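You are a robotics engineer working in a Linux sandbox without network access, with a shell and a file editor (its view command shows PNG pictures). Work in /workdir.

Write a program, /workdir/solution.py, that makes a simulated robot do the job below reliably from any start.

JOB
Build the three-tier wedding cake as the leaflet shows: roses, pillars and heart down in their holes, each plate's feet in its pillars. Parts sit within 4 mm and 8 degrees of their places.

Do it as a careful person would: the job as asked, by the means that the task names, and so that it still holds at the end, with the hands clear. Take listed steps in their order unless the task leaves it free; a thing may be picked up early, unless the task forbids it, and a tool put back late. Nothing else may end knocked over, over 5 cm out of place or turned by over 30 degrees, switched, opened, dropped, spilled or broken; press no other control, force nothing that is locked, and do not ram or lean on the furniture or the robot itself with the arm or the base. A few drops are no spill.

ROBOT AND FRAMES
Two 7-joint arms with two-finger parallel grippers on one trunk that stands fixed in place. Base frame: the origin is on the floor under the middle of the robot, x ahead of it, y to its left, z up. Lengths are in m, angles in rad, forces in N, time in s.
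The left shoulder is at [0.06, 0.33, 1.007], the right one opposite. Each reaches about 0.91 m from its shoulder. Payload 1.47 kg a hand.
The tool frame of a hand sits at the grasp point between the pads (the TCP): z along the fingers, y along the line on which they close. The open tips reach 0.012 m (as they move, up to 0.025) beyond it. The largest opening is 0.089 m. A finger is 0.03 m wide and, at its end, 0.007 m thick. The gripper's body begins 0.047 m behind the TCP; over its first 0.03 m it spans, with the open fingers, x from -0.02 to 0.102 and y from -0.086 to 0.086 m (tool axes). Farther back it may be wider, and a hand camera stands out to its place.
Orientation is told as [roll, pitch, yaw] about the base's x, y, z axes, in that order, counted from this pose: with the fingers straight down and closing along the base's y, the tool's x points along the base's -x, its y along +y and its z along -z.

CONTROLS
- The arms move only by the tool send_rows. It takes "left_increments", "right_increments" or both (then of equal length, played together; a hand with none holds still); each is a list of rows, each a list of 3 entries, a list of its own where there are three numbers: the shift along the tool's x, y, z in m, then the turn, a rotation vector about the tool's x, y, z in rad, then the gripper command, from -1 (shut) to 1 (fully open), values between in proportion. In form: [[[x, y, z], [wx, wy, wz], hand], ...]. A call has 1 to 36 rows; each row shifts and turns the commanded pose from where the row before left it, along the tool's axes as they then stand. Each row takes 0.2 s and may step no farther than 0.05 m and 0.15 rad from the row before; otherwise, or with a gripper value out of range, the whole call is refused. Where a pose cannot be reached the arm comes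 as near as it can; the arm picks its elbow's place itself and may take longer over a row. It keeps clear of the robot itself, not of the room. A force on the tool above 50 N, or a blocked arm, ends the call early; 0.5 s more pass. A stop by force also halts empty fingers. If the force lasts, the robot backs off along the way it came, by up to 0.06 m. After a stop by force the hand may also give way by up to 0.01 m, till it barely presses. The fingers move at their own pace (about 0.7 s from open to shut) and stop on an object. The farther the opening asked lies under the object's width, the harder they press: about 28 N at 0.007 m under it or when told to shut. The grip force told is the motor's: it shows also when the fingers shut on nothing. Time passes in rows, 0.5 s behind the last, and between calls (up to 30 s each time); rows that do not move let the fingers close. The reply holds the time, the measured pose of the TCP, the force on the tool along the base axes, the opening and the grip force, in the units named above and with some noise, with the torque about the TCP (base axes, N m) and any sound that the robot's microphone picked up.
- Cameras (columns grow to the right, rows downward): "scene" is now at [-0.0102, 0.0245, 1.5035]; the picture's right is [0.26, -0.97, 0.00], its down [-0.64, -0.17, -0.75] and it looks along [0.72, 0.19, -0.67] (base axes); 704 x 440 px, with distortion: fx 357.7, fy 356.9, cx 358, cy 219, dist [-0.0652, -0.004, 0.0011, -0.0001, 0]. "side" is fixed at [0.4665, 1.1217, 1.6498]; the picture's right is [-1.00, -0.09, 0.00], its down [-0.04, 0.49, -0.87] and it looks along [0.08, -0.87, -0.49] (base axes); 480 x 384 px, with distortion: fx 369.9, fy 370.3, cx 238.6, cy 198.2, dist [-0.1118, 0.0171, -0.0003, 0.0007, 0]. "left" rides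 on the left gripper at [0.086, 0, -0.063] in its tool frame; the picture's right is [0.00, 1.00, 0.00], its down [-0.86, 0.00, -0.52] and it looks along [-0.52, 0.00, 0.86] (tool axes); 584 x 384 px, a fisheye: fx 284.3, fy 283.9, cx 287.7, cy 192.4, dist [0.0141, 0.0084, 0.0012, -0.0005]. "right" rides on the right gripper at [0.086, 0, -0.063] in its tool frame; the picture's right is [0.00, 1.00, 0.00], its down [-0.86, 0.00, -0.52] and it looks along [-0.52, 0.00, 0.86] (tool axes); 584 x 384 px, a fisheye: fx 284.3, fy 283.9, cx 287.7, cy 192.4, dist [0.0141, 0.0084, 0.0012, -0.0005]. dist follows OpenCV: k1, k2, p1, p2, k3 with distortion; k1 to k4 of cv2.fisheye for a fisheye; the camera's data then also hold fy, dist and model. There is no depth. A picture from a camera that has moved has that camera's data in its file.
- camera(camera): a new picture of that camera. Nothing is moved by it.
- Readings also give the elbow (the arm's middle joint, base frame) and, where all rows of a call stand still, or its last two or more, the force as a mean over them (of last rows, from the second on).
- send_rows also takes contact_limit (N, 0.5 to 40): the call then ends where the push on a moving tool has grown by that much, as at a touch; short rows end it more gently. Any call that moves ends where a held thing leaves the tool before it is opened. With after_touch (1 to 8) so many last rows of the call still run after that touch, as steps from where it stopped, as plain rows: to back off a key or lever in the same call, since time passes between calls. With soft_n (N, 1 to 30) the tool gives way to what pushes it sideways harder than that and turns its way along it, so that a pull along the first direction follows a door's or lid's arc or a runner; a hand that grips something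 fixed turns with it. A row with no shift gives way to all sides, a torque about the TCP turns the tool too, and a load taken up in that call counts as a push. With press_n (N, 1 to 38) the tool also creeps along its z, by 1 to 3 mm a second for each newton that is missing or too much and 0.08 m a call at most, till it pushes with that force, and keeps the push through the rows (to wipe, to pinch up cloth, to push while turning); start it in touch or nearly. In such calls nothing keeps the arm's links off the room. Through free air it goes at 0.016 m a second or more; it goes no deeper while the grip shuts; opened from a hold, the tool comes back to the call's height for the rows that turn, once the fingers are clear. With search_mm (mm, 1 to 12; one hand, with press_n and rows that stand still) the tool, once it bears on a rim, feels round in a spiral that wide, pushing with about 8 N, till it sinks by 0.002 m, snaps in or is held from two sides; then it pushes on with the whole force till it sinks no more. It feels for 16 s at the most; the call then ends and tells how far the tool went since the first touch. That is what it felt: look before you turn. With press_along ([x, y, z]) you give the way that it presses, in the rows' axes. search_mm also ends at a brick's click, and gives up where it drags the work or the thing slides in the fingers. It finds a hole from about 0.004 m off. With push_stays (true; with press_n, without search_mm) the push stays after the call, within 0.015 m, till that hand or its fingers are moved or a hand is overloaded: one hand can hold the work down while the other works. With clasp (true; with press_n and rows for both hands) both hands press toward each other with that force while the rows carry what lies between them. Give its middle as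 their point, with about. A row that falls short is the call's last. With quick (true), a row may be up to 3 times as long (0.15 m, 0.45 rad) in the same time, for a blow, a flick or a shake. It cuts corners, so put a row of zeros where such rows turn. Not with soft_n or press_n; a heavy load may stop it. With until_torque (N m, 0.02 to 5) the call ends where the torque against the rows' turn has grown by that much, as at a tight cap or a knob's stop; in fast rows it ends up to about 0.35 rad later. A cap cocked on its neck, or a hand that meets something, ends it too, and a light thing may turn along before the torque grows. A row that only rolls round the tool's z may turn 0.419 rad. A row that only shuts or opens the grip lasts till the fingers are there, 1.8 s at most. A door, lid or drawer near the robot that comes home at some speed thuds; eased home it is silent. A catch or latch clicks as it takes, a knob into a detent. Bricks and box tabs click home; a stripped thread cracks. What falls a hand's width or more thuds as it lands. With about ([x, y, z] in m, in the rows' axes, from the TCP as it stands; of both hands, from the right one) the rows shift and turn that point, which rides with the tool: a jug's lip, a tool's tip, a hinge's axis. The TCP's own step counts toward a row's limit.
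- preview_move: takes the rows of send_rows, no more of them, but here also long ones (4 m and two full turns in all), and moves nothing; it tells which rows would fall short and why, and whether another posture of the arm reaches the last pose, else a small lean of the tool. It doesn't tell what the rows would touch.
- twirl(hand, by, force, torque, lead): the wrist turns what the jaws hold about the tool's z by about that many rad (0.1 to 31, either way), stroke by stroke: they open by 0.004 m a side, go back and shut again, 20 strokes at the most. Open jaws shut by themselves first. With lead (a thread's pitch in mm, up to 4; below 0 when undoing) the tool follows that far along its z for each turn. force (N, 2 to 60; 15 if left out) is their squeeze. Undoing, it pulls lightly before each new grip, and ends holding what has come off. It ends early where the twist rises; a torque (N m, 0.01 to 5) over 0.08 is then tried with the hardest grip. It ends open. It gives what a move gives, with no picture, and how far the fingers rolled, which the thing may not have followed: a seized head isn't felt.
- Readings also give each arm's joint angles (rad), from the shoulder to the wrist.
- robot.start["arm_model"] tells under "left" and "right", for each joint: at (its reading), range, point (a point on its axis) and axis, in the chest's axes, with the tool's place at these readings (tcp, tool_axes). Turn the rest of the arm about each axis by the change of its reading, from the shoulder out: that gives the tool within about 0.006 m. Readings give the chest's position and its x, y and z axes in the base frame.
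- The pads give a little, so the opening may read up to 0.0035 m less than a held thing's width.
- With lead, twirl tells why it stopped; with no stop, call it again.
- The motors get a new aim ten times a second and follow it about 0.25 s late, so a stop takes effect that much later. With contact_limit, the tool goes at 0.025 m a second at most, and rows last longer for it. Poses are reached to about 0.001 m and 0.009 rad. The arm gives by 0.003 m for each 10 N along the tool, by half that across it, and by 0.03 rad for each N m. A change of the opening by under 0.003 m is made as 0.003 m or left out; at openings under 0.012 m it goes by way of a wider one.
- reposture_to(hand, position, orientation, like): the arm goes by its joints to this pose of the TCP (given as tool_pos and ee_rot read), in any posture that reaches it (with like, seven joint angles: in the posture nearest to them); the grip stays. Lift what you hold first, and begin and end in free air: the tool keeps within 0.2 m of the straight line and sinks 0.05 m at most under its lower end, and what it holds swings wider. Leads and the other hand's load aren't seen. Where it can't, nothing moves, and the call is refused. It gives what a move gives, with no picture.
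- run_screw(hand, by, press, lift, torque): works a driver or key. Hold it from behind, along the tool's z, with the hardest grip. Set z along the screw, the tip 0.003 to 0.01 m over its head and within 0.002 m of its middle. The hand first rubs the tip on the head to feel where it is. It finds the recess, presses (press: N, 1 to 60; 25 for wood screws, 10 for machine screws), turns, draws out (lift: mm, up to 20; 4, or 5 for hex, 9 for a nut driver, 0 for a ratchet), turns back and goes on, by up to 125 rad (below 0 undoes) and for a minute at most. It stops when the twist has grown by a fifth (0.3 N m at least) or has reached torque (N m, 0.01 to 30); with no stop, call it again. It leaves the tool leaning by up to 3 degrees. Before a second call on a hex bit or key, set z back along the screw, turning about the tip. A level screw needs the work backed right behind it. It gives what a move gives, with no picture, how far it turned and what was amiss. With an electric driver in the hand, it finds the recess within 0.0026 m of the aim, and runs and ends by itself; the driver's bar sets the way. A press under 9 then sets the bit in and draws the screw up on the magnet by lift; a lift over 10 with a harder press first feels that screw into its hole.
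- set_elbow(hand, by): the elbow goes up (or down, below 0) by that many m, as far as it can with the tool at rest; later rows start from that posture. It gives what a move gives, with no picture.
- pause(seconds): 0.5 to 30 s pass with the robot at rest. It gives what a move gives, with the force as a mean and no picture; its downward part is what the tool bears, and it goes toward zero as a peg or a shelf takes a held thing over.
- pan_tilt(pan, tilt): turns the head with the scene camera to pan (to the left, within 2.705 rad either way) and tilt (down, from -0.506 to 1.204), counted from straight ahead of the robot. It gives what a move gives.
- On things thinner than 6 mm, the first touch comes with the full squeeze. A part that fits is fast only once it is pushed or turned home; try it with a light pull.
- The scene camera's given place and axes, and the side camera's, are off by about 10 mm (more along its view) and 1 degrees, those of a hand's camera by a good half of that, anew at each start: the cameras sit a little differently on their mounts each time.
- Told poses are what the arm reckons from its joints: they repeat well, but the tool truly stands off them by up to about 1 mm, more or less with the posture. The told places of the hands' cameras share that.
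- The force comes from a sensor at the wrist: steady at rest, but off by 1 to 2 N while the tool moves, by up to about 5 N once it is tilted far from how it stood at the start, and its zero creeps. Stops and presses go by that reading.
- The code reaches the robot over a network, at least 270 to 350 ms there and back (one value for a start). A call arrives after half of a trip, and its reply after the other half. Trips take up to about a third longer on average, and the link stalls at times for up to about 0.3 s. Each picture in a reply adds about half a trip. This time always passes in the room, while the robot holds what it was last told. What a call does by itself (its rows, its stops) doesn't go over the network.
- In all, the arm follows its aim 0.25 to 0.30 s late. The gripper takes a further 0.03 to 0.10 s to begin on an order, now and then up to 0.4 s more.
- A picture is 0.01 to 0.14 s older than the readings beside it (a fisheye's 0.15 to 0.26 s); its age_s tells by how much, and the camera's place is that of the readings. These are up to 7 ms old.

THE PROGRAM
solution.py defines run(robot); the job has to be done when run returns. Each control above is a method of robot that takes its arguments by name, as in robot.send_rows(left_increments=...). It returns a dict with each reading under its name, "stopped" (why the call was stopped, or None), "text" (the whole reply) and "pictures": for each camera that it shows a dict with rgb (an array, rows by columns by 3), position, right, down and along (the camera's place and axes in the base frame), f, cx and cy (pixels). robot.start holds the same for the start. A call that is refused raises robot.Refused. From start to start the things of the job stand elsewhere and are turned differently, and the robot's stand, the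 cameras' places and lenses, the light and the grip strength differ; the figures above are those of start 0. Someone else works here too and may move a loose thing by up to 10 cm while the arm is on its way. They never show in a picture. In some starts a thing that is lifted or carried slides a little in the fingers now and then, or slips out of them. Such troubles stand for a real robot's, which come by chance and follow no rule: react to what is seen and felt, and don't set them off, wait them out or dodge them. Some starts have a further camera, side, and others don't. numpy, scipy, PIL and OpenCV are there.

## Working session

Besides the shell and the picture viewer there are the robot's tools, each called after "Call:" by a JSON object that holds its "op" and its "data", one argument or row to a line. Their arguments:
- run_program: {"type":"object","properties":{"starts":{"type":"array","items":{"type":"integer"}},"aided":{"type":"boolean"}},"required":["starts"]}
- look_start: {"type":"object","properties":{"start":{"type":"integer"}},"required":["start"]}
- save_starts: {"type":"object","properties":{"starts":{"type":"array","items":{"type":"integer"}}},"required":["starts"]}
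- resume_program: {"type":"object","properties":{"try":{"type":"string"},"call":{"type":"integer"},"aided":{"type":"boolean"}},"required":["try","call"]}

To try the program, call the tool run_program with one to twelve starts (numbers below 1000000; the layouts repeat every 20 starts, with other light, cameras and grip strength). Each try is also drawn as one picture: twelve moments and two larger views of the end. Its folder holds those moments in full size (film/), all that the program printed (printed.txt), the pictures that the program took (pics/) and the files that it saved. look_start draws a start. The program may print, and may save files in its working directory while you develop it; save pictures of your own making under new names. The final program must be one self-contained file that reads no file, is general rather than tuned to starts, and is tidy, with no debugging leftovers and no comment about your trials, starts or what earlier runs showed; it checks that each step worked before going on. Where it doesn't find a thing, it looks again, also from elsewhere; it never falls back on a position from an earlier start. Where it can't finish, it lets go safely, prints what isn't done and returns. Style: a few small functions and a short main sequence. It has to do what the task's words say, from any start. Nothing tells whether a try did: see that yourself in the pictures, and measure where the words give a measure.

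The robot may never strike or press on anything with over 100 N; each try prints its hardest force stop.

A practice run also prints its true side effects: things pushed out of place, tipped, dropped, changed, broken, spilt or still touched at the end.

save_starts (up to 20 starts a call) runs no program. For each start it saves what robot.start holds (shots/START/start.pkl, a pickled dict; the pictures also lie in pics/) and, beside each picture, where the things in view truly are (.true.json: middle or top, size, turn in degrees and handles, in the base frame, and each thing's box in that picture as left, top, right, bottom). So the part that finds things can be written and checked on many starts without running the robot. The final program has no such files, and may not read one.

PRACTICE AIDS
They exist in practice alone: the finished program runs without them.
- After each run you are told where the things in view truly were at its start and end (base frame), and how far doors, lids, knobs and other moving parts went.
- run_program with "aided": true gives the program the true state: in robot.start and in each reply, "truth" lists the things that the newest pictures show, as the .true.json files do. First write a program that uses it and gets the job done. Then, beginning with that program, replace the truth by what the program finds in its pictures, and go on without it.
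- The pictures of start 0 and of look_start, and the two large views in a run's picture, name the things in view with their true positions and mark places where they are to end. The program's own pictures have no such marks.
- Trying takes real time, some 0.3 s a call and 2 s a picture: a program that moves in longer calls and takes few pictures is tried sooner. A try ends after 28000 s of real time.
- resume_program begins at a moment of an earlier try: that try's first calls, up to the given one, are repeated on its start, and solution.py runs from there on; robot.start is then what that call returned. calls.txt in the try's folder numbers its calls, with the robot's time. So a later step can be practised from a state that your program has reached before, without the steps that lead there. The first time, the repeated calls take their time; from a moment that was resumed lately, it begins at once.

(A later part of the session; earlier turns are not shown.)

```bash
cd /workdir && cat src/a_model.py src/b_hand.py
```

```text
"""Builds the three-tier wedding cake of the leaflet with two arms and their hand cameras."""
from collections import namedtuple
from contextlib import suppress
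from itertools import combinations, permutations, product

import cv2
import numpy as np
from numpy import radians
from numpy.linalg import norm
from scipy.optimize import least_squares
from scipy.spatial.transform import Rotation

# ---------------------------------------------------------------- the kit

# A peg is anything that stands in a hole. Its heights count from the surface it stands on.
PegKind = namedtuple("PegKind", "name count radius height pin grip colour")
RED = PegKind("red rose", 1, 0.021, 0.028, 0.020, 0.031, "red")
PINK = PegKind("pink rose", 4, 0.016, 0.021, 0.020, 0.029, "pink")
YELLOW = PegKind("yellow rose", 4, 0.0135, 0.017, 0.020, 0.029, "gold")
LONG = PegKind("long pillar", 4, 0.013, 0.066, 0.022, 0.056, "white")
SHORT = PegKind("short pillar", 4, 0.012, 0.046, 0.022, 0.036, "white")
HEART = PegKind("heart", 1, 0.025, 0.054, 0.020, 0.046, "gold")
PEG_KINDS = RED, PINK, YELLOW, HEART, LONG, SHORT

# Radii of the plate, the cake, the rings of rose holes and pillar holes, and the riser it waits on.
TierKind = namedtuple("TierKind", "name height plate cake roses pillars riser centre_hole")
BOTTOM = TierKind("bottom tier", 0.083, 0.120, 0.100, 0.079, 0.052, None, True)
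MIDDLE = TierKind("middle tier", 0.060, 0.085, 0.068, 0.052, 0.036, 0.040, False)
TOP = TierKind("top tier", 0.056, 0.065, 0.048, None, None, 0.026, True)

HOLDER_HEIGHT = 0.023
RISER_HEIGHT = 0.025
PLATE_THICKNESS = 0.004
FOOT_LENGTH = 0.006
SOCKET_RADIUS = 0.007
ROSE_BULGE = np.array([0.0, 0.1, 0.0])  # a bloom's outline is lopsided by this share of its radius
USUAL_WORK_HEIGHT = 0.82  # only starts the search; the true height is measured

UP = np.array([0.0, 0.0, 1.0])
FINGERS_DOWN = np.diag([-1.0, 1.0, -1.0])


class Trouble(Exception):
    """A step did not work."""


def turned(vector):
    return Rotation.from_rotvec(vector).as_matrix()


def turn_of(matrix):
    return Rotation.from_matrix(matrix).as_rotvec()


def level(angle):
    """The level unit vector at this angle from the base's x."""
    return np.array([np.cos(angle), np.sin(angle), 0.0])


def bearing(vector):
    return np.arctan2(vector[1], vector[0])


def nearest_turn(angle, period, near=0.0):
    return near + (angle - near + period / 2) % period - period / 2


def aim(heading, tilt, roll=0.0):
    """Tool axes with the fingers `tilt` from straight down; without roll the camera is on top."""
    ahead = level(heading)
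    z = np.sin(tilt) * ahead - np.cos(tilt) * UP
    y = np.cross(ahead, UP)
    return np.column_stack([np.cross(y, z), y, z]) @ turned([0, 0, roll])


class Peg:
    """A peg that waits in its holder."""

    def __init__(self, kind, at):
        self.kind, self.at, self.yaw = kind, np.array(at, float), 0.0


class Tier:
    """`at` is the middle of the cake's top, `axes` its orientation, `pegs` what is in which hole."""

    def __init__(self, kind, at, yaw):
        self.kind, self.at, self.axes = kind, np.array(at, float), turned(yaw * UP)
        self.pegs, self.placed = {}, kind is BOTTOM

    def settle(self, seen):
        """Takes over the place and the yaw of a measured copy."""
        self.at, self.axes = seen.at, turned(seen.yaw * UP)

    @property
    def yaw(self):
        return bearing(self.axes[:, 0])

    def ring(self, radius, phase):
        if radius is None:
            return []
        return [self.at + self.axes @ level(phase + i * np.pi / 2) * radius for i in range(4)]

    def rose_holes(self):
        return [self.at] * self.kind.centre_hole + self.ring(self.kind.roses, 0.0)

    def pillar_holes(self):
        return self.ring(self.kind.pillars, np.pi / 4)

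    def holes(self):
        """The places of all holes, and which of them are the wide ones."""
        narrow, wide = self.rose_holes(), self.pillar_holes()
        return np.array(narrow + wide), np.arange(len(narrow + wide)) >= len(narrow)


class Scene:
    """What is known about the table: tiers, pegs and their stands."""

    def __init__(self):
        self.tiers, self.pegs, self.stands = {}, [], []
        self.mat = USUAL_WORK_HEIGHT - BOTTOM.height

    def is_placed(self, kind):
        return kind in self.tiers and self.tiers[kind].placed

    def left_over(self, kind):
        """How many pegs of this kind are not in the cake yet."""
        return kind.count - sum(list(tier.pegs.values()).count(kind) for tier in self.tiers.values())

    def columns(self, without=None):
        """Everything as upright cylinders: rows of x, y, radius, top."""
        rows = [(0.0, 0.0, 9.0, self.mat)] + self.stands
        for tier in self.tiers.values():
            if tier is not without:
                x, y, z = tier.at
                rows.append((x, y, tier.kind.cake, z))
                rows.append((x, y, tier.kind.plate, z - tier.kind.height + 0.008))
                holes = tier.holes()[0]
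                rows += [(*holes[number][:2], kind.radius, z + kind.height) for number, kind in tier.pegs.items()]
        rows += [(*peg.at[:2], peg.kind.radius, peg.at[2] + peg.kind.height)
                 for peg in self.pegs if peg is not without]
        return np.array(rows)

    def gaps(self, points, without=None):
        """How far these points stay from each thing."""
        columns = self.columns(without)
        aside = np.hypot(points[:, :1] - columns[:, 0], points[:, 1:2] - columns[:, 1]) - columns[:, 2]
        above = points[:, 2:] - columns[:, 3]
        return np.maximum(aside, above).min(axis=0)


# ---------------------------------------------------------------- the hands

CAMERA_AT = np.array([0.086, 0.0, -0.063])
FINGER_HALF_WIDTH = 0.015
JOINT_STRIDES = (0.6, 0.7), (0.1, 0.2), (0.04, 0.1)  # shorter moves by the joints keep nearer to the straight way


def tip_length(gap):
    """How far the fingertips reach beyond the TCP."""
    return np.interp(gap, [0.0, 0.03, 0.06, 0.089], [0.024, 0.0245, 0.0205, 0.012])


def box_points(*spans):
    axes = [np.linspace(a, b, int(abs(b - a) / 0.014) + 2) for a, b in spans]
    return np.stack(np.meshgrid(*axes), axis=-1).reshape(-1, 3)


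def gripper_points(gap):
    """Points that fill the gripper, its camera and the wrist, in the tool frame."""
    tip, pad, width = tip_length(gap), gap / 2, (-FINGER_HALF_WIDTH, FINGER_HALF_WIDTH)
    half = np.vstack([
        box_points(width, (pad, pad + 0.007), (tip - 0.013, tip)),
        box_points(width, (pad, pad + 0.015), (tip - 0.032, tip - 0.013)),
        box_points(width, (pad, pad + 0.030), (tip - 0.055, tip - 0.034)),
        box_points(width, (0.0, 0.056 + 0.34 * gap), (-0.056, -0.042)),
        box_points((-0.020, 0.020), (0.0, 0.052), (-0.077, -0.047)),
        box_points((-0.038, 0.038), (0.0, 0.045), (-0.230, -0.080)),
        box_points((-0.062, -0.038), (0.0, 0.018), (-0.120, -0.082)),
        box_points((0.040, 0.105), (0.0, 0.020), (-0.085, -0.050))])
    return np.vstack([half, half * [1, -1, 1]])


class Arm:
    """The kinematics of one arm."""

    PULL = np.array([0.2, 0.2, 0.2, 0.2, 1.0, 0.2, 0.2])  # toward the liked posture; the forearm's roll matters most

    def __init__(self, start, name):
        model = start["arm_model"][name]
        chest, origin = np.array(start["chest axes"]).T, np.array(start["chest position"])
        self.side = 1 if name == "left" else -1
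        self.zero, self.limits = np.array(model["at"]), np.array(model["range"])
        self.points = np.array(model["point"]) @ chest.T + origin
        self.axes = np.array(model["axis"]) @ chest.T
        self.axes /= norm(self.axes, axis=1, keepdims=True)
        self.tcp, self.tool = chest @ model["tcp"] + origin, chest @ np.array(model["tool_axes"]).T
        self.shoulder = self.points[0]

    def forward(self, joints):
        """The tool's place and axes, and the Jacobian."""
        rotation, shift, points, axes = np.eye(3), np.zeros(3), [], []
        steps = turned(self.axes * (joints - self.zero)[:, None])
        for point, axis, step in zip(self.points, self.axes, steps):
            points.append(rotation @ point + shift)
            axes.append(rotation @ axis)
            shift, rotation = shift + rotation @ (point - step @ point), rotation @ step
        tcp, axes = rotation @ self.tcp + shift, np.array(axes)
        return tcp, rotation @ self.tool, np.vstack([np.cross(axes, tcp - points).T, 0.3 * axes.T])

    def posture(self, place, axes, like=None):
        """Joint angles for a pose, by default with the elbow up, or None where it is out of easy reach."""
        roll = 0.8 * abs(axes[2, 1])  # with one finger over the other, this keeps the wrist's motor off the table
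        elbow_up = [-self.side * bearing(place - self.shoulder), 0.6, 0, 2.0, roll, -0.3, 0]
        liked = np.array(elbow_up if like is None else like)
        joints = liked.copy()
        for step in range(70):
            tcp, tool, jacobian = self.forward(joints)
            error = np.r_[place - tcp, 0.3 * turn_of(axes @ tool.T)]
            inverse = jacobian.T @ np.linalg.inv(jacobian @ jacobian.T + 1e-4 * np.eye(6))
            change = inverse @ error
            if step < 40:
                change += (np.eye(7) - inverse @ jacobian) @ (self.PULL * (liked - joints))
            elif norm(error) < 1e-4:
                return joints if joints[3] > 0.75 or like is not None else None
            change *= 0.3 / max(0.3, abs(change).max())
            joints = np.clip(joints + change, self.limits[:, 0] + 0.05, self.limits[:, 1] - 0.05)
        return None


def between(first, second, step, turn):
    """Poses along the straight way from one pose to another, the last one included."""
    shift, twist = second[0] - first[0], turn_of(first[1].T @ second[1])
    count = int(max(norm(shift) / step, norm(twist) / turn)) + 1
    return [(first[0] + shift * part, first[1] @ turned(twist * part))
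            for part in np.arange(1, count + 1) / count]


class Hand:
    """One arm with its gripper and camera. A pose is a pair of place and axes."""

    def __init__(self, robot, name, scene):
        self.robot, self.name, self.scene = robot, name, scene
        self.arm = Arm(robot.start, name)
        self.side = self.arm.side
        self.mount = np.zeros(6)  # the camera's shift and turn from where it is told to be
        self.offset = np.zeros(3)  # brings this arm's readings into the scene's frame
        self.white = np.zeros(3)  # the colour of icing in this camera
        self.calibrated = False
        self.load, self.load_points = None, np.zeros((0, 3))
        self.read(robot.start)
        self.goal, self.opening = self.pose, self.gap

    def read(self, reply):
        self.axes = Rotation.from_euler("xyz", reply[self.name + "_ee_rot"]).as_matrix() @ FINGERS_DOWN
        self.place = self.offset + reply[self.name + "_tool_pos"]
        self.pose = self.place, self.axes
        self.gap = reply[self.name + "_finger_gap"]
        self.force = np.array(reply[self.name + "_force"])
        self.joints = np.array(reply[self.name + "_joint angles"])
        self.reply = reply  # DEV

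    def follow(self, poses, **options):
        """Plays one row for each pose. Returns why the arm stopped early, if it did."""
        grip = float(np.clip(self.opening / 0.0445 - 1, -1, 1))
        for first in range(0, len(poses), 36):
            rows, begun = [], self.goal[0]
            for place, axes in poses[first:first + 36]:
                was_at, was = self.goal
                rows.append([(was.T @ (place - was_at)).tolist(), turn_of(was.T @ axes).tolist(), grip])
                self.goal = place, axes
            reply = self.robot.send_rows(**{self.name + "_increments": rows}, **options)
            self.read(reply)
            log(self.name, "rows", len(rows), "at", self.place, "err", (self.place - self.goal[0]) * 1e3, "q", self.joints.round(2), "F", self.force, "gap", self.gap, "t", reply["clock"], "G", reply[self.name + "_grasp_force"], reply["stopped"] or "")  # DEV
            if reply["stopped"] and "row's line" in reply["stopped"]:
                line = self.goal[0] - begun
                self.goal = begun + line * (line @ (self.place - begun)) / (line @ line), self.goal[1]
            elif reply["stopped"]:
                self.goal = self.pose
            if reply["stopped"]:
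                return reply["stopped"]
        return None

    def move(self, *poses, step=0.035, turn=0.12):
        """Goes straight from pose to pose and checks that it arrived."""
        way = [row for pair in zip((self.goal,) + poses, poses) for row in between(*pair, step, turn)]
        stopped = self.follow(way)
        if stopped or norm(self.place - poses[-1][0]) > 0.008:
            self.goal = self.pose
            raise Trouble(f"the {self.name} arm did not arrive ({stopped or 'out of reach'})")
        place, axes = self.goal  # rows are relative, so the goal is drawn to the readings lest it drift
        self.goal = (place + self.place) / 2, axes @ turned(turn_of(axes.T @ self.axes) / 2)

    def raised(self, height):
        return self.goal[0] + height * UP, self.goal[1]

    def set_gap(self, opening):
        if opening != self.opening:
            self.opening = opening
            self.follow([self.goal])

    def release(self, opening):
        self.load, self.load_points = None, np.zeros((0, 3))
        self.set_gap(opening)

    def reposture(self, place, axes):
        """Goes to a pose by the joints, into the elbow-up posture."""
        joints = self.arm.posture(place, axes)
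        if joints is None:
            raise Trouble(f"the {self.name} arm cannot reach there")
        angles = Rotation.from_matrix(axes @ FINGERS_DOWN).as_euler("xyz")
        reply = self.robot.reposture_to(hand=self.name, position=(place - self.offset).tolist(),
                                        orientation=angles.tolist(), like=joints.tolist())
        self.read(reply)
        self.goal = (place, axes) if norm(self.place - place) < 0.003 else self.pose
        log(self.name, "reposture", self.place, "err", (self.place - place) * 1e3, "q", self.joints.round(2), "dq", abs(self.joints - joints).max().round(2), "gap", self.gap, "t", self.reply["clock"], self.reply["stopped"] or "")  # DEV
        if reply["stopped"]:
            raise Trouble(f"the {self.name} arm was stopped ({reply['stopped']})")

    def gaps(self, pose, opening, without=None):
        points = np.vstack([gripper_points(opening), self.load_points])
        return self.scene.gaps(pose[0] + points @ pose[1].T, without or self.load)

    def swept(self, first, second, stride):
        """The poses on a way by the joints, or None where it leaves the arm's reach."""
        stops = [self.arm.posture(*first, like=self.joints)]
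        stops += [self.arm.posture(*pose) for pose in between(first, second, *stride)]
        if any(joints is None for joints in stops):
            return None
        return [self.arm.forward(joints)[:2] for a, b in zip(stops, stops[1:])
                for joints in np.linspace(a, b, int(abs(b - a).max() / 0.04) + 2)]

    def route(self, target, stride=None):
        """The lowest pair of poses over here and over the target between which the way is clear.

        The way is straight or, with a stride, one by the joints.
        """
        opening = max(self.opening, self.gap)
        wanted = np.minimum(0.015, np.minimum(*(self.gaps(p, opening) for p in (self.goal, target))) - 0.003)
        low, best = min(self.goal[0][2], target[0][2]), (np.inf, [self.goal, target])
        ways = [[self.goal, target]] + [
            [(np.r_[place[:2] - back * level(bearing(axes[:, 2]))[:2], max(place[2], low + rise)], axes)
             for place, axes in (self.goal, target)]
            for rise, back in product(np.arange(0.03, 0.45, 0.035), (0.0, 0.06))]
        for first, second in ways:
            middle = self.swept(first, second, stride) if stride else between(first, second, 0.015, 0.1)
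            if middle:
                poses = between(self.goal, first, 0.015, 1) + middle + between(second, target, 0.015, 1)
                shortfall = max((wanted - self.gaps(pose, opening)).max() for pose in poses)
                if shortfall <= 0:
                    return first, second
                best = min(best, (shortfall, [first, second]), key=lambda option: option[0])
        log("route falls short by", best[0])  # DEV
        return best[1]

    def travel(self, target):
        """Goes to a pose by the joints, so that the wrist never turns over on the way."""
        for stride in JOINT_STRIDES:
            first, second = self.route(target, stride)
            if norm(first[0] - self.goal[0]) > 0.001:
                self.move(first)
            with suppress(self.robot.Refused):
                for pose in between(first, second, *stride):
                    self.reposture(*pose)
                break
            log("REFUSED reposture", stride)  # DEV
        else:
            self.carry(target)
        self.move(target)  # even where nothing is left to go, this lets the arm stop swaying

    def carry(self, target):
        """Goes to a pose slowly and without tilting what it holds."""
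        self.move(*self.route(target), target, step=0.015, turn=0.05)

    def unfold(self):
        """Rolls the wrist to the middle of its range: the camera comes to the front."""
        self.move((self.goal[0], turned(-self.joints[6] * self.arm.axes[6]) @ self.goal[1]))

    def rest(self, back_out=0.0):
        """Goes to its own side of the table, clear of everything."""
        place = np.array([0.66, 0.47 * self.side, self.scene.mat + 0.2])
        if norm(self.place - place) > 0.02:
            if back_out:
                self.move((self.goal[0] - back_out * self.axes[:, 2], self.goal[1]), step=0.01)
            self.travel((place, aim(radians(10) * self.side, radians(60))))

    def heading_to(self, place):
        return bearing(place - self.arm.shoulder)

    def look(self):
        view = View(self.robot.camera(camera=self.name)["pictures"][self.name], self)
        keep(self, view)  # DEV
        return view


def facing(target, axes, distance, up=10, aside=0):
    """The pose that shows a target so many degrees above and beside the camera's axis."""
    pitch = radians(up) - np.arctan2(0.52, 0.86)
    ray = np.array([np.sin(pitch), np.tan(radians(aside)), np.cos(pitch)])
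    return target - axes @ (CAMERA_AT + distance * ray / norm(ray)), axes
```

```bash
cd /workdir && cat src/c_sight.py
```

```text
# ---------------------------------------------------------------- sight

class View:
    """A picture of a hand's fisheye camera."""

    def __init__(self, picture, hand):
        self.picture, self.hand, self.tool = picture, hand, hand.pose
        self.logs = np.log(picture["rgb"].astype(np.float32) + 4)
        self.told = Rotation.from_matrix(np.c_[picture["right"], picture["down"], picture["along"]]).as_matrix()

    def camera(self, mount=None):
        mount = self.hand.mount if mount is None else mount
        return self.hand.offset + self.picture["position"] + self.told @ mount[:3], self.told @ turned(mount[3:])

    def pixels(self, points, mount=None):
        origin, axes = self.camera(mount)
        local, picture = (points - origin) @ axes, self.picture
        aside = np.hypot(local[..., 0], local[..., 1]) + 1e-9
        angle = np.arctan2(aside, local[..., 2])
        scale = angle * np.polyval(np.r_[picture["dist"][::-1], 1.0], angle ** 2) / aside
        return local[..., :2] * scale[..., None] * [picture["f"], picture["fy"]] + [picture["cx"], picture["cy"]]

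    def colours(self, points):
        """Log colours at a grid of points, counted from the icing's; black outside the picture."""
        pixels = self.pixels(points).astype(np.float32)
        return cv2.remap(self.logs, pixels, None, cv2.INTER_LINEAR, borderValue=(1.4,) * 3) - self.hand.white


def grid(centre, half, cell, axes=np.eye(3)):
    """Points of a rectangle in the plane of the first two axes."""
    u, v = (np.arange(-int(h / cell), int(h / cell) + 1) * cell for h in np.broadcast_to(half, 2))
    return centre + u[:, None, None] * axes[:, 0] + v[None, :, None] * axes[:, 1]


def brightness(colours):
    return np.exp(colours.mean(axis=-1)).astype(np.float32)


def likeness(colours, name):
    """From 0 to 1: how much each point has the named colour."""
    red, gold, light = colours[..., 0] - colours[..., 1], colours[..., 1] - colours[..., 2], colours[..., 1]
    limits = {"red": [(red - 0.7) / 0.2],
              "pink": [(red - 0.2) / 0.2, (0.8 - red) / 0.1, (0.05 - gold) / 0.1, (-0.85 - light) / 0.2],
              "petal": [(red - 0.2) / 0.25, (0.1 - gold) / 0.1],
              "gold": [(gold - 0.32) / 0.2],
              "white": [(light + 0.4) / 0.7, (0.1 - gold) / 0.06, (0.1 - red) / 0.06]}[name]
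    return np.clip(np.min(limits, axis=0) + 0.5, 0, 1).astype(np.float32)


def ring_mean(image, inner, outer, cell):
    """At each point, the image's mean over a ring around it."""
    reach = int(outer / cell) + 1
    radius = np.hypot(*np.mgrid[-reach:reach + 1, -reach:reach + 1]) * cell
    kernel = np.clip(np.minimum(outer - radius, radius - inner if inner else cell) / cell + 0.5, 0, 1)
    return cv2.filter2D(image, -1, kernel / kernel.sum())


def peak(score, points):
    """The highest score and its place."""
    index = np.unravel_index(score.argmax(), score.shape)
    return score[index], points[index]


def dark_spots(view, points):
    """Round dark spots on icing within a grid of points: their places, and which are wide."""
    cell = norm(points[1, 0] - points[0, 0])
    image = brightness(view.colours(points))
    kernel = np.ones((int(0.02 / cell) | 1,) * 2)
    ground = cv2.morphologyEx(cv2.GaussianBlur(image, (0, 0), 0.0005 / cell), cv2.MORPH_CLOSE, kernel)
    excess = 0.78 - image / ground
    count, labels, stats, _ = cv2.connectedComponentsWithStats((excess > 0).astype(np.uint8))
    places, wide = [], []
    for label in range(1, count):
        left, top, width, height, area = stats[label]
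        window = np.s_[top:top + height, left:left + width]
        diameter = 2 * cell * np.sqrt(area / np.pi)
        if (0.004 < diameter < 0.02 and 0.6 < width / height < 1.6 and area > 0.62 * width * height
                and ground[window].min() > 0.45 * np.percentile(ground, 95)):
            weight = np.minimum(excess[window], 0.15) * (labels[window] == label)
            places.append(np.tensordot(weight, points[window], 2) / weight.sum())
            wide.append(diameter > 0.0108)
    return np.reshape(places, (-1, 3)), np.array(wide, bool)


def table_grid(height, cell):
    """Points over all that the arms can reach in front of the robot."""
    return grid(np.array([0.76, 0.0, height]), (0.26, 0.62), cell)


def search_tier(view, kind, points, near_yaw=0.0, needed=6):
    """Finds a tier by so many holes of its pattern, seen anywhere near the height of these points."""
    places, wide = dark_spots(view, points)
    spots = places[:, 0] + 1j * places[:, 1]
    holes = Tier(kind, np.zeros(3), 0.0).holes()[0]
    model = holes[:, 0] + 1j * holes[:, 1]
    best = needed - 1, None, None
    for first, second in permutations(spots[wide], 2):
        factor = (second - first) / (model[-1] - model[-2])
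        centre = first - factor * model[-2]
        if 0.87 < abs(factor) < 1.15:
            hits = (abs(centre + factor * model[:, None] - spots).min(axis=1) < 0.004).sum()
            best = max(best, (hits, centre, factor), key=lambda item: item[0])
    _, centre, factor = best
    if centre is None:
        return None
    origin = view.camera()[0]
    seen = np.array([centre.real, centre.imag, points[0, 0, 2]])
    return Tier(kind, origin + (seen - origin) / abs(factor), nearest_turn(np.angle(factor), np.pi / 2, near_yaw))


def sight_holes(view, tier, within=0.006):
    """The tier's holes that show near where they are expected: (view, number, pixel) for each."""
    places, wide = dark_spots(view, grid(tier.at, tier.kind.cake + within, 0.0004, tier.axes))
    sightings = []
    for number, (hole, is_wide) in enumerate(zip(*tier.holes())):
        away = norm(places - hole, axis=1) + (wide != is_wide)
        if len(away) and away.min() < within:
            sightings.append((view, number, view.pixels(places[away.argmin()])))
    return sightings


def shifted(tier, change):
    """A copy of the tier, shifted and turned by six numbers."""
    copy = Tier(tier.kind, tier.at + change[:3], 0.0)
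    copy.axes = turned(change[3:]) @ tier.axes
    return copy


def misfit(tier, sightings, mount=None):
    holes = tier.holes()[0]
    return np.concatenate([view.pixels(holes[number], mount) - pixel for view, number, pixel in sightings])


def fit_tier(tier, sightings, freedom):
    """The tier's pose that fits the sightings; `freedom` is how unsure each of the six numbers is."""
    def errors(change):
        return np.r_[misfit(shifted(tier, change * freedom), sightings) / 0.4, change]

    return shifted(tier, least_squares(errors, np.zeros(6), loss="soft_l1").x * freedom)


def sight_fingertips(view):
    """The pixel of the middle of the shut fingers' front edge, seen against icing, and its place."""
    place, axes = view.tool
    tip, cell = place + axes @ [FINGER_HALF_WIDTH, 0, tip_length(0)], 0.0002
    points = grid(tip, (0.012, 0.006), cell, axes[:, [1, 2, 0]])
    image = brightness(view.colours(points))
    dark = np.clip((np.percentile(image, 85) - image) / np.ptp(np.percentile(image, [15, 85])) * 2 - 0.5, 0, 1)
    across = dark[:, :12].mean(axis=1)
    middle = np.average(np.arange(len(across)), weights=across)
    length = dark[np.add.outer([-22, 14], np.arange(9)).ravel() + int(middle)].mean(axis=0).sum()
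    return view.pixels(points[0, 0] + cell * (middle * axes[:, 1] + (length - 0.5) * axes[:, 2])), tip


def fit_mount(hand, tier, sightings, fingertips=None):
    """Fits the camera's mounting together with the pose of the level tier that it saw."""
    def errors(x):
        holes = misfit(shifted(tier, np.r_[x[6:9], 0, 0, x[9]]), sightings, x[:6])
        if fingertips is None:
            return holes
        view, pixel, tip = fingertips
        return np.r_[holes, np.tile(view.pixels(tip, x[:6]) - pixel, 40)]

    fit = least_squares(errors, np.r_[hand.mount, np.zeros(4)], loss="soft_l1", x_scale=0.001)
    hand.mount = fit.x[:6]
    log(hand.name, "mount", hand.mount * 1e3, "n", len(sightings), "rms", np.sqrt(np.mean(fit.fun ** 2)))  # DEV
    return shifted(tier, np.r_[fit.x[6:9], 0, 0, fit.x[9]])


def mark_height(kind):
    """The height at which a peg is looked for."""
    return kind.height * (1.0 if kind.colour == "white" else 0.75 if kind is HEART else 0.6)


def heart_score(view, points):
    """How well the heart, facing the robot, shows: gold within its outline and none around it."""
    across, score = np.arange(-24, 25) * norm(points[1, 0] - points[0, 0]), 0.0
    for rise, half_width in ((-0.020, 0.012), (0.0, 0.022), (0.034, 0.0)):
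        inside, outside = abs(across) < half_width, abs(across) > 1.3 * half_width
        kernel = inside / max(1, inside.sum()) - 0.7 * outside / outside.sum()
        score = score + cv2.filter2D(likeness(view.colours(points + rise * UP), "gold"), -1, kernel[None]) / 2
    return cv2.blur(score, (7, 1))


def peg_score(view, kind, points):
    """Up to 1: how well a standing peg of this kind shows at each point."""
    if kind is HEART:
        return heart_score(view, points)
    cell, radius = norm(points[1, 0] - points[0, 0]), kind.radius
    image = likeness(view.colours(points), kind.colour)
    if kind.colour == "white":
        dark = ring_mean(image, 0, 0.006, cell) + ring_mean(image, radius + 0.001, radius + 0.004, cell)
        return ring_mean(image, 0.0075, radius - 0.001, cell) - dark / 2
    return ring_mean(image, 0, 0.85 * radius, cell) - ring_mean(image, 1.25 * radius, 1.7 * radius, cell)


def search_pegs(views, kind, seat, count, taken):
    """Up to `count` standing pegs that two views agree on, away from the (place, radius) pairs taken."""
    points = table_grid(seat + mark_height(kind), 0.0015)
    score = np.sort([peg_score(view, kind, points) for view in views], axis=0)[-2]
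    found = []
    for _ in range(count):
        for place, radius in taken + [(peg.at, 0.02) for peg in found]:
            score[norm(points[..., :2] - place[:2], axis=-1) < radius + 0.01] = 0
        value, place = peak(score, points)
        log("search", kind.name, value, place)  # DEV
        if value > 0.35:
            found.append(Peg(kind, np.r_[place[:2], seat]))
    return found


def circle_score(view, points, radii):
    """Up to 1: how well edges run along circles of these radii around each point."""
    cell = norm(points[1, 0] - points[0, 0])
    image = cv2.GaussianBlur(view.colours(points).mean(axis=-1).astype(np.float32), (0, 0), 0.0005 / cell)
    slope = np.tensordot([1, 1j], np.gradient(image, cell), 1)
    edges = slope ** 2 / (abs(slope) ** 2 + 35.0 ** 2)
    reach = int(max(radii) / cell) + 4
    around = np.tensordot([1, 1j], np.mgrid[-reach:reach + 1, -reach:reach + 1], 1) * cell
    rings = [np.exp(-((abs(around) - radius) / 0.0004) ** 2) for radius in radii]
    kernel = np.mean([ring / ring.sum() for ring in rings], axis=0) * np.exp(2j * np.angle(around))
    return sum(cv2.filter2D(part(edges).copy(), -1, part(kernel).copy()) for part in (np.real, np.imag))


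def socket_score(view, kind, points):
    """How well a pillar's top with its socket shows at each point."""
    return circle_score(view, points, (SOCKET_RADIUS - 0.001, SOCKET_RADIUS, kind.radius - 0.0003))


def centre_peg(view, kind, near):
    """The exact place and yaw of a peg seen from above, or None if it doesn't stand there."""
    height, cell = mark_height(kind), 0.0002
    points = grid(near + height * UP, kind.radius + 0.016, cell)
    away = norm(points[..., :2] - near[:2], axis=-1)
    if kind.colour == "white":
        value, place = peak(socket_score(view, kind, points) * (away < 0.012), points)
        log("socket", value, (place - height * UP - near) * 1e3)  # DEV
        return (place - height * UP, 0.0) if value > 0.42 else None
    image = likeness(view.colours(points), "gold" if kind.colour == "gold" else "petal")
    outlines = cv2.findContours((cv2.blur(image, (5, 5)) > 0.5).astype(np.uint8),
                                cv2.RETR_EXTERNAL, cv2.CHAIN_APPROX_SIMPLE)[0]
    mask = np.zeros(image.shape, np.uint8)
    cv2.drawContours(mask, sorted(outlines, key=cv2.contourArea)[-1:], -1, 1, cv2.FILLED)
    spots = points[mask > 0] - height * UP
    share = len(spots) * cell ** 2 / (np.pi * kind.radius ** 2)
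    log("blob", kind.name, share, (spots.mean(axis=0) - near) * 1e3 if len(spots) else "")  # DEV
    if kind is HEART:
        return centre_heart(spots) if 0.12 < share < 0.45 else None
    return (spots.mean(axis=0) - kind.radius * ROSE_BULGE, 0.0) if 0.55 < share < 1.25 else None


def centre_heart(spots):
    """The heart's place and the way it faces, from the points of its two lobes."""
    lobes = spots[norm(spots - spots.mean(axis=0), axis=1) > 0.012]
    middle = lobes.mean(axis=0)
    wide = np.linalg.svd(lobes - middle, full_matrices=False)[2][0]
    middle += wide * np.percentile((lobes - middle) @ wide, [2, 98]).mean()
    return middle, nearest_turn(bearing(wide) + np.pi / 2, np.pi)


def lone_holes(view, height):
    """The narrow holes at this height that have nothing but icing around them."""
    places, wide = dark_spots(view, table_grid(height, 0.001))
    for place in places[~wide]:
        points = grid(place, 0.036, 0.001)
        around = abs(norm(points - place, axis=-1) - 0.023) < 0.013
        if (likeness(view.colours(points), "white")[around] > 0.3).mean() > 0.97:
            yield place


def search_top_tier(views, height, others):
    """Finds the top tier by its single hole, which two views have to agree on."""
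    found = [place for view in views for place in lone_holes(view, height)
             if all(norm((place - other.at)[:2]) > other.kind.cake + 0.02 for other in others)]
    pair = min(combinations(found, 2), key=lambda pair: norm(pair[0] - pair[1]), default=None)
    if pair is None or norm(pair[0] - pair[1]) > 0.005:
        return None
    return Tier(TOP, np.mean(pair, axis=0), others[0].yaw)


def garland_yaw(view, tier):
    """A tier's yaw from the eight swags of its garland: the one nearest to the yaw known so far."""
    origin = tier.axes.T @ (view.camera()[0] - tier.at)
    angles = bearing(origin) + radians(np.arange(-45, 45, 0.5))
    depths = np.arange(0.005, 0.034, 0.0003)
    around = np.array([level(angle) for angle in angles]) * (tier.kind.cake + 0.001)
    colours = view.colours(tier.at + (around[:, None] - depths[:, None] * UP) @ tier.axes.T)
    gold = np.clip(colours[..., 1] - colours[..., 2] - 0.1, 0, None) ** 2 + 1e-9
    sag = gold @ depths / gold.sum(axis=1)
    wave = np.mean((sag.mean() - sag) * np.exp(8j * angles))
    log("garland", abs(wave), np.degrees(np.angle(wave) / 8))  # DEV
    return tier.yaw + (np.angle(wave) / 8 if abs(wave) > 0.001 else 0.0)
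```

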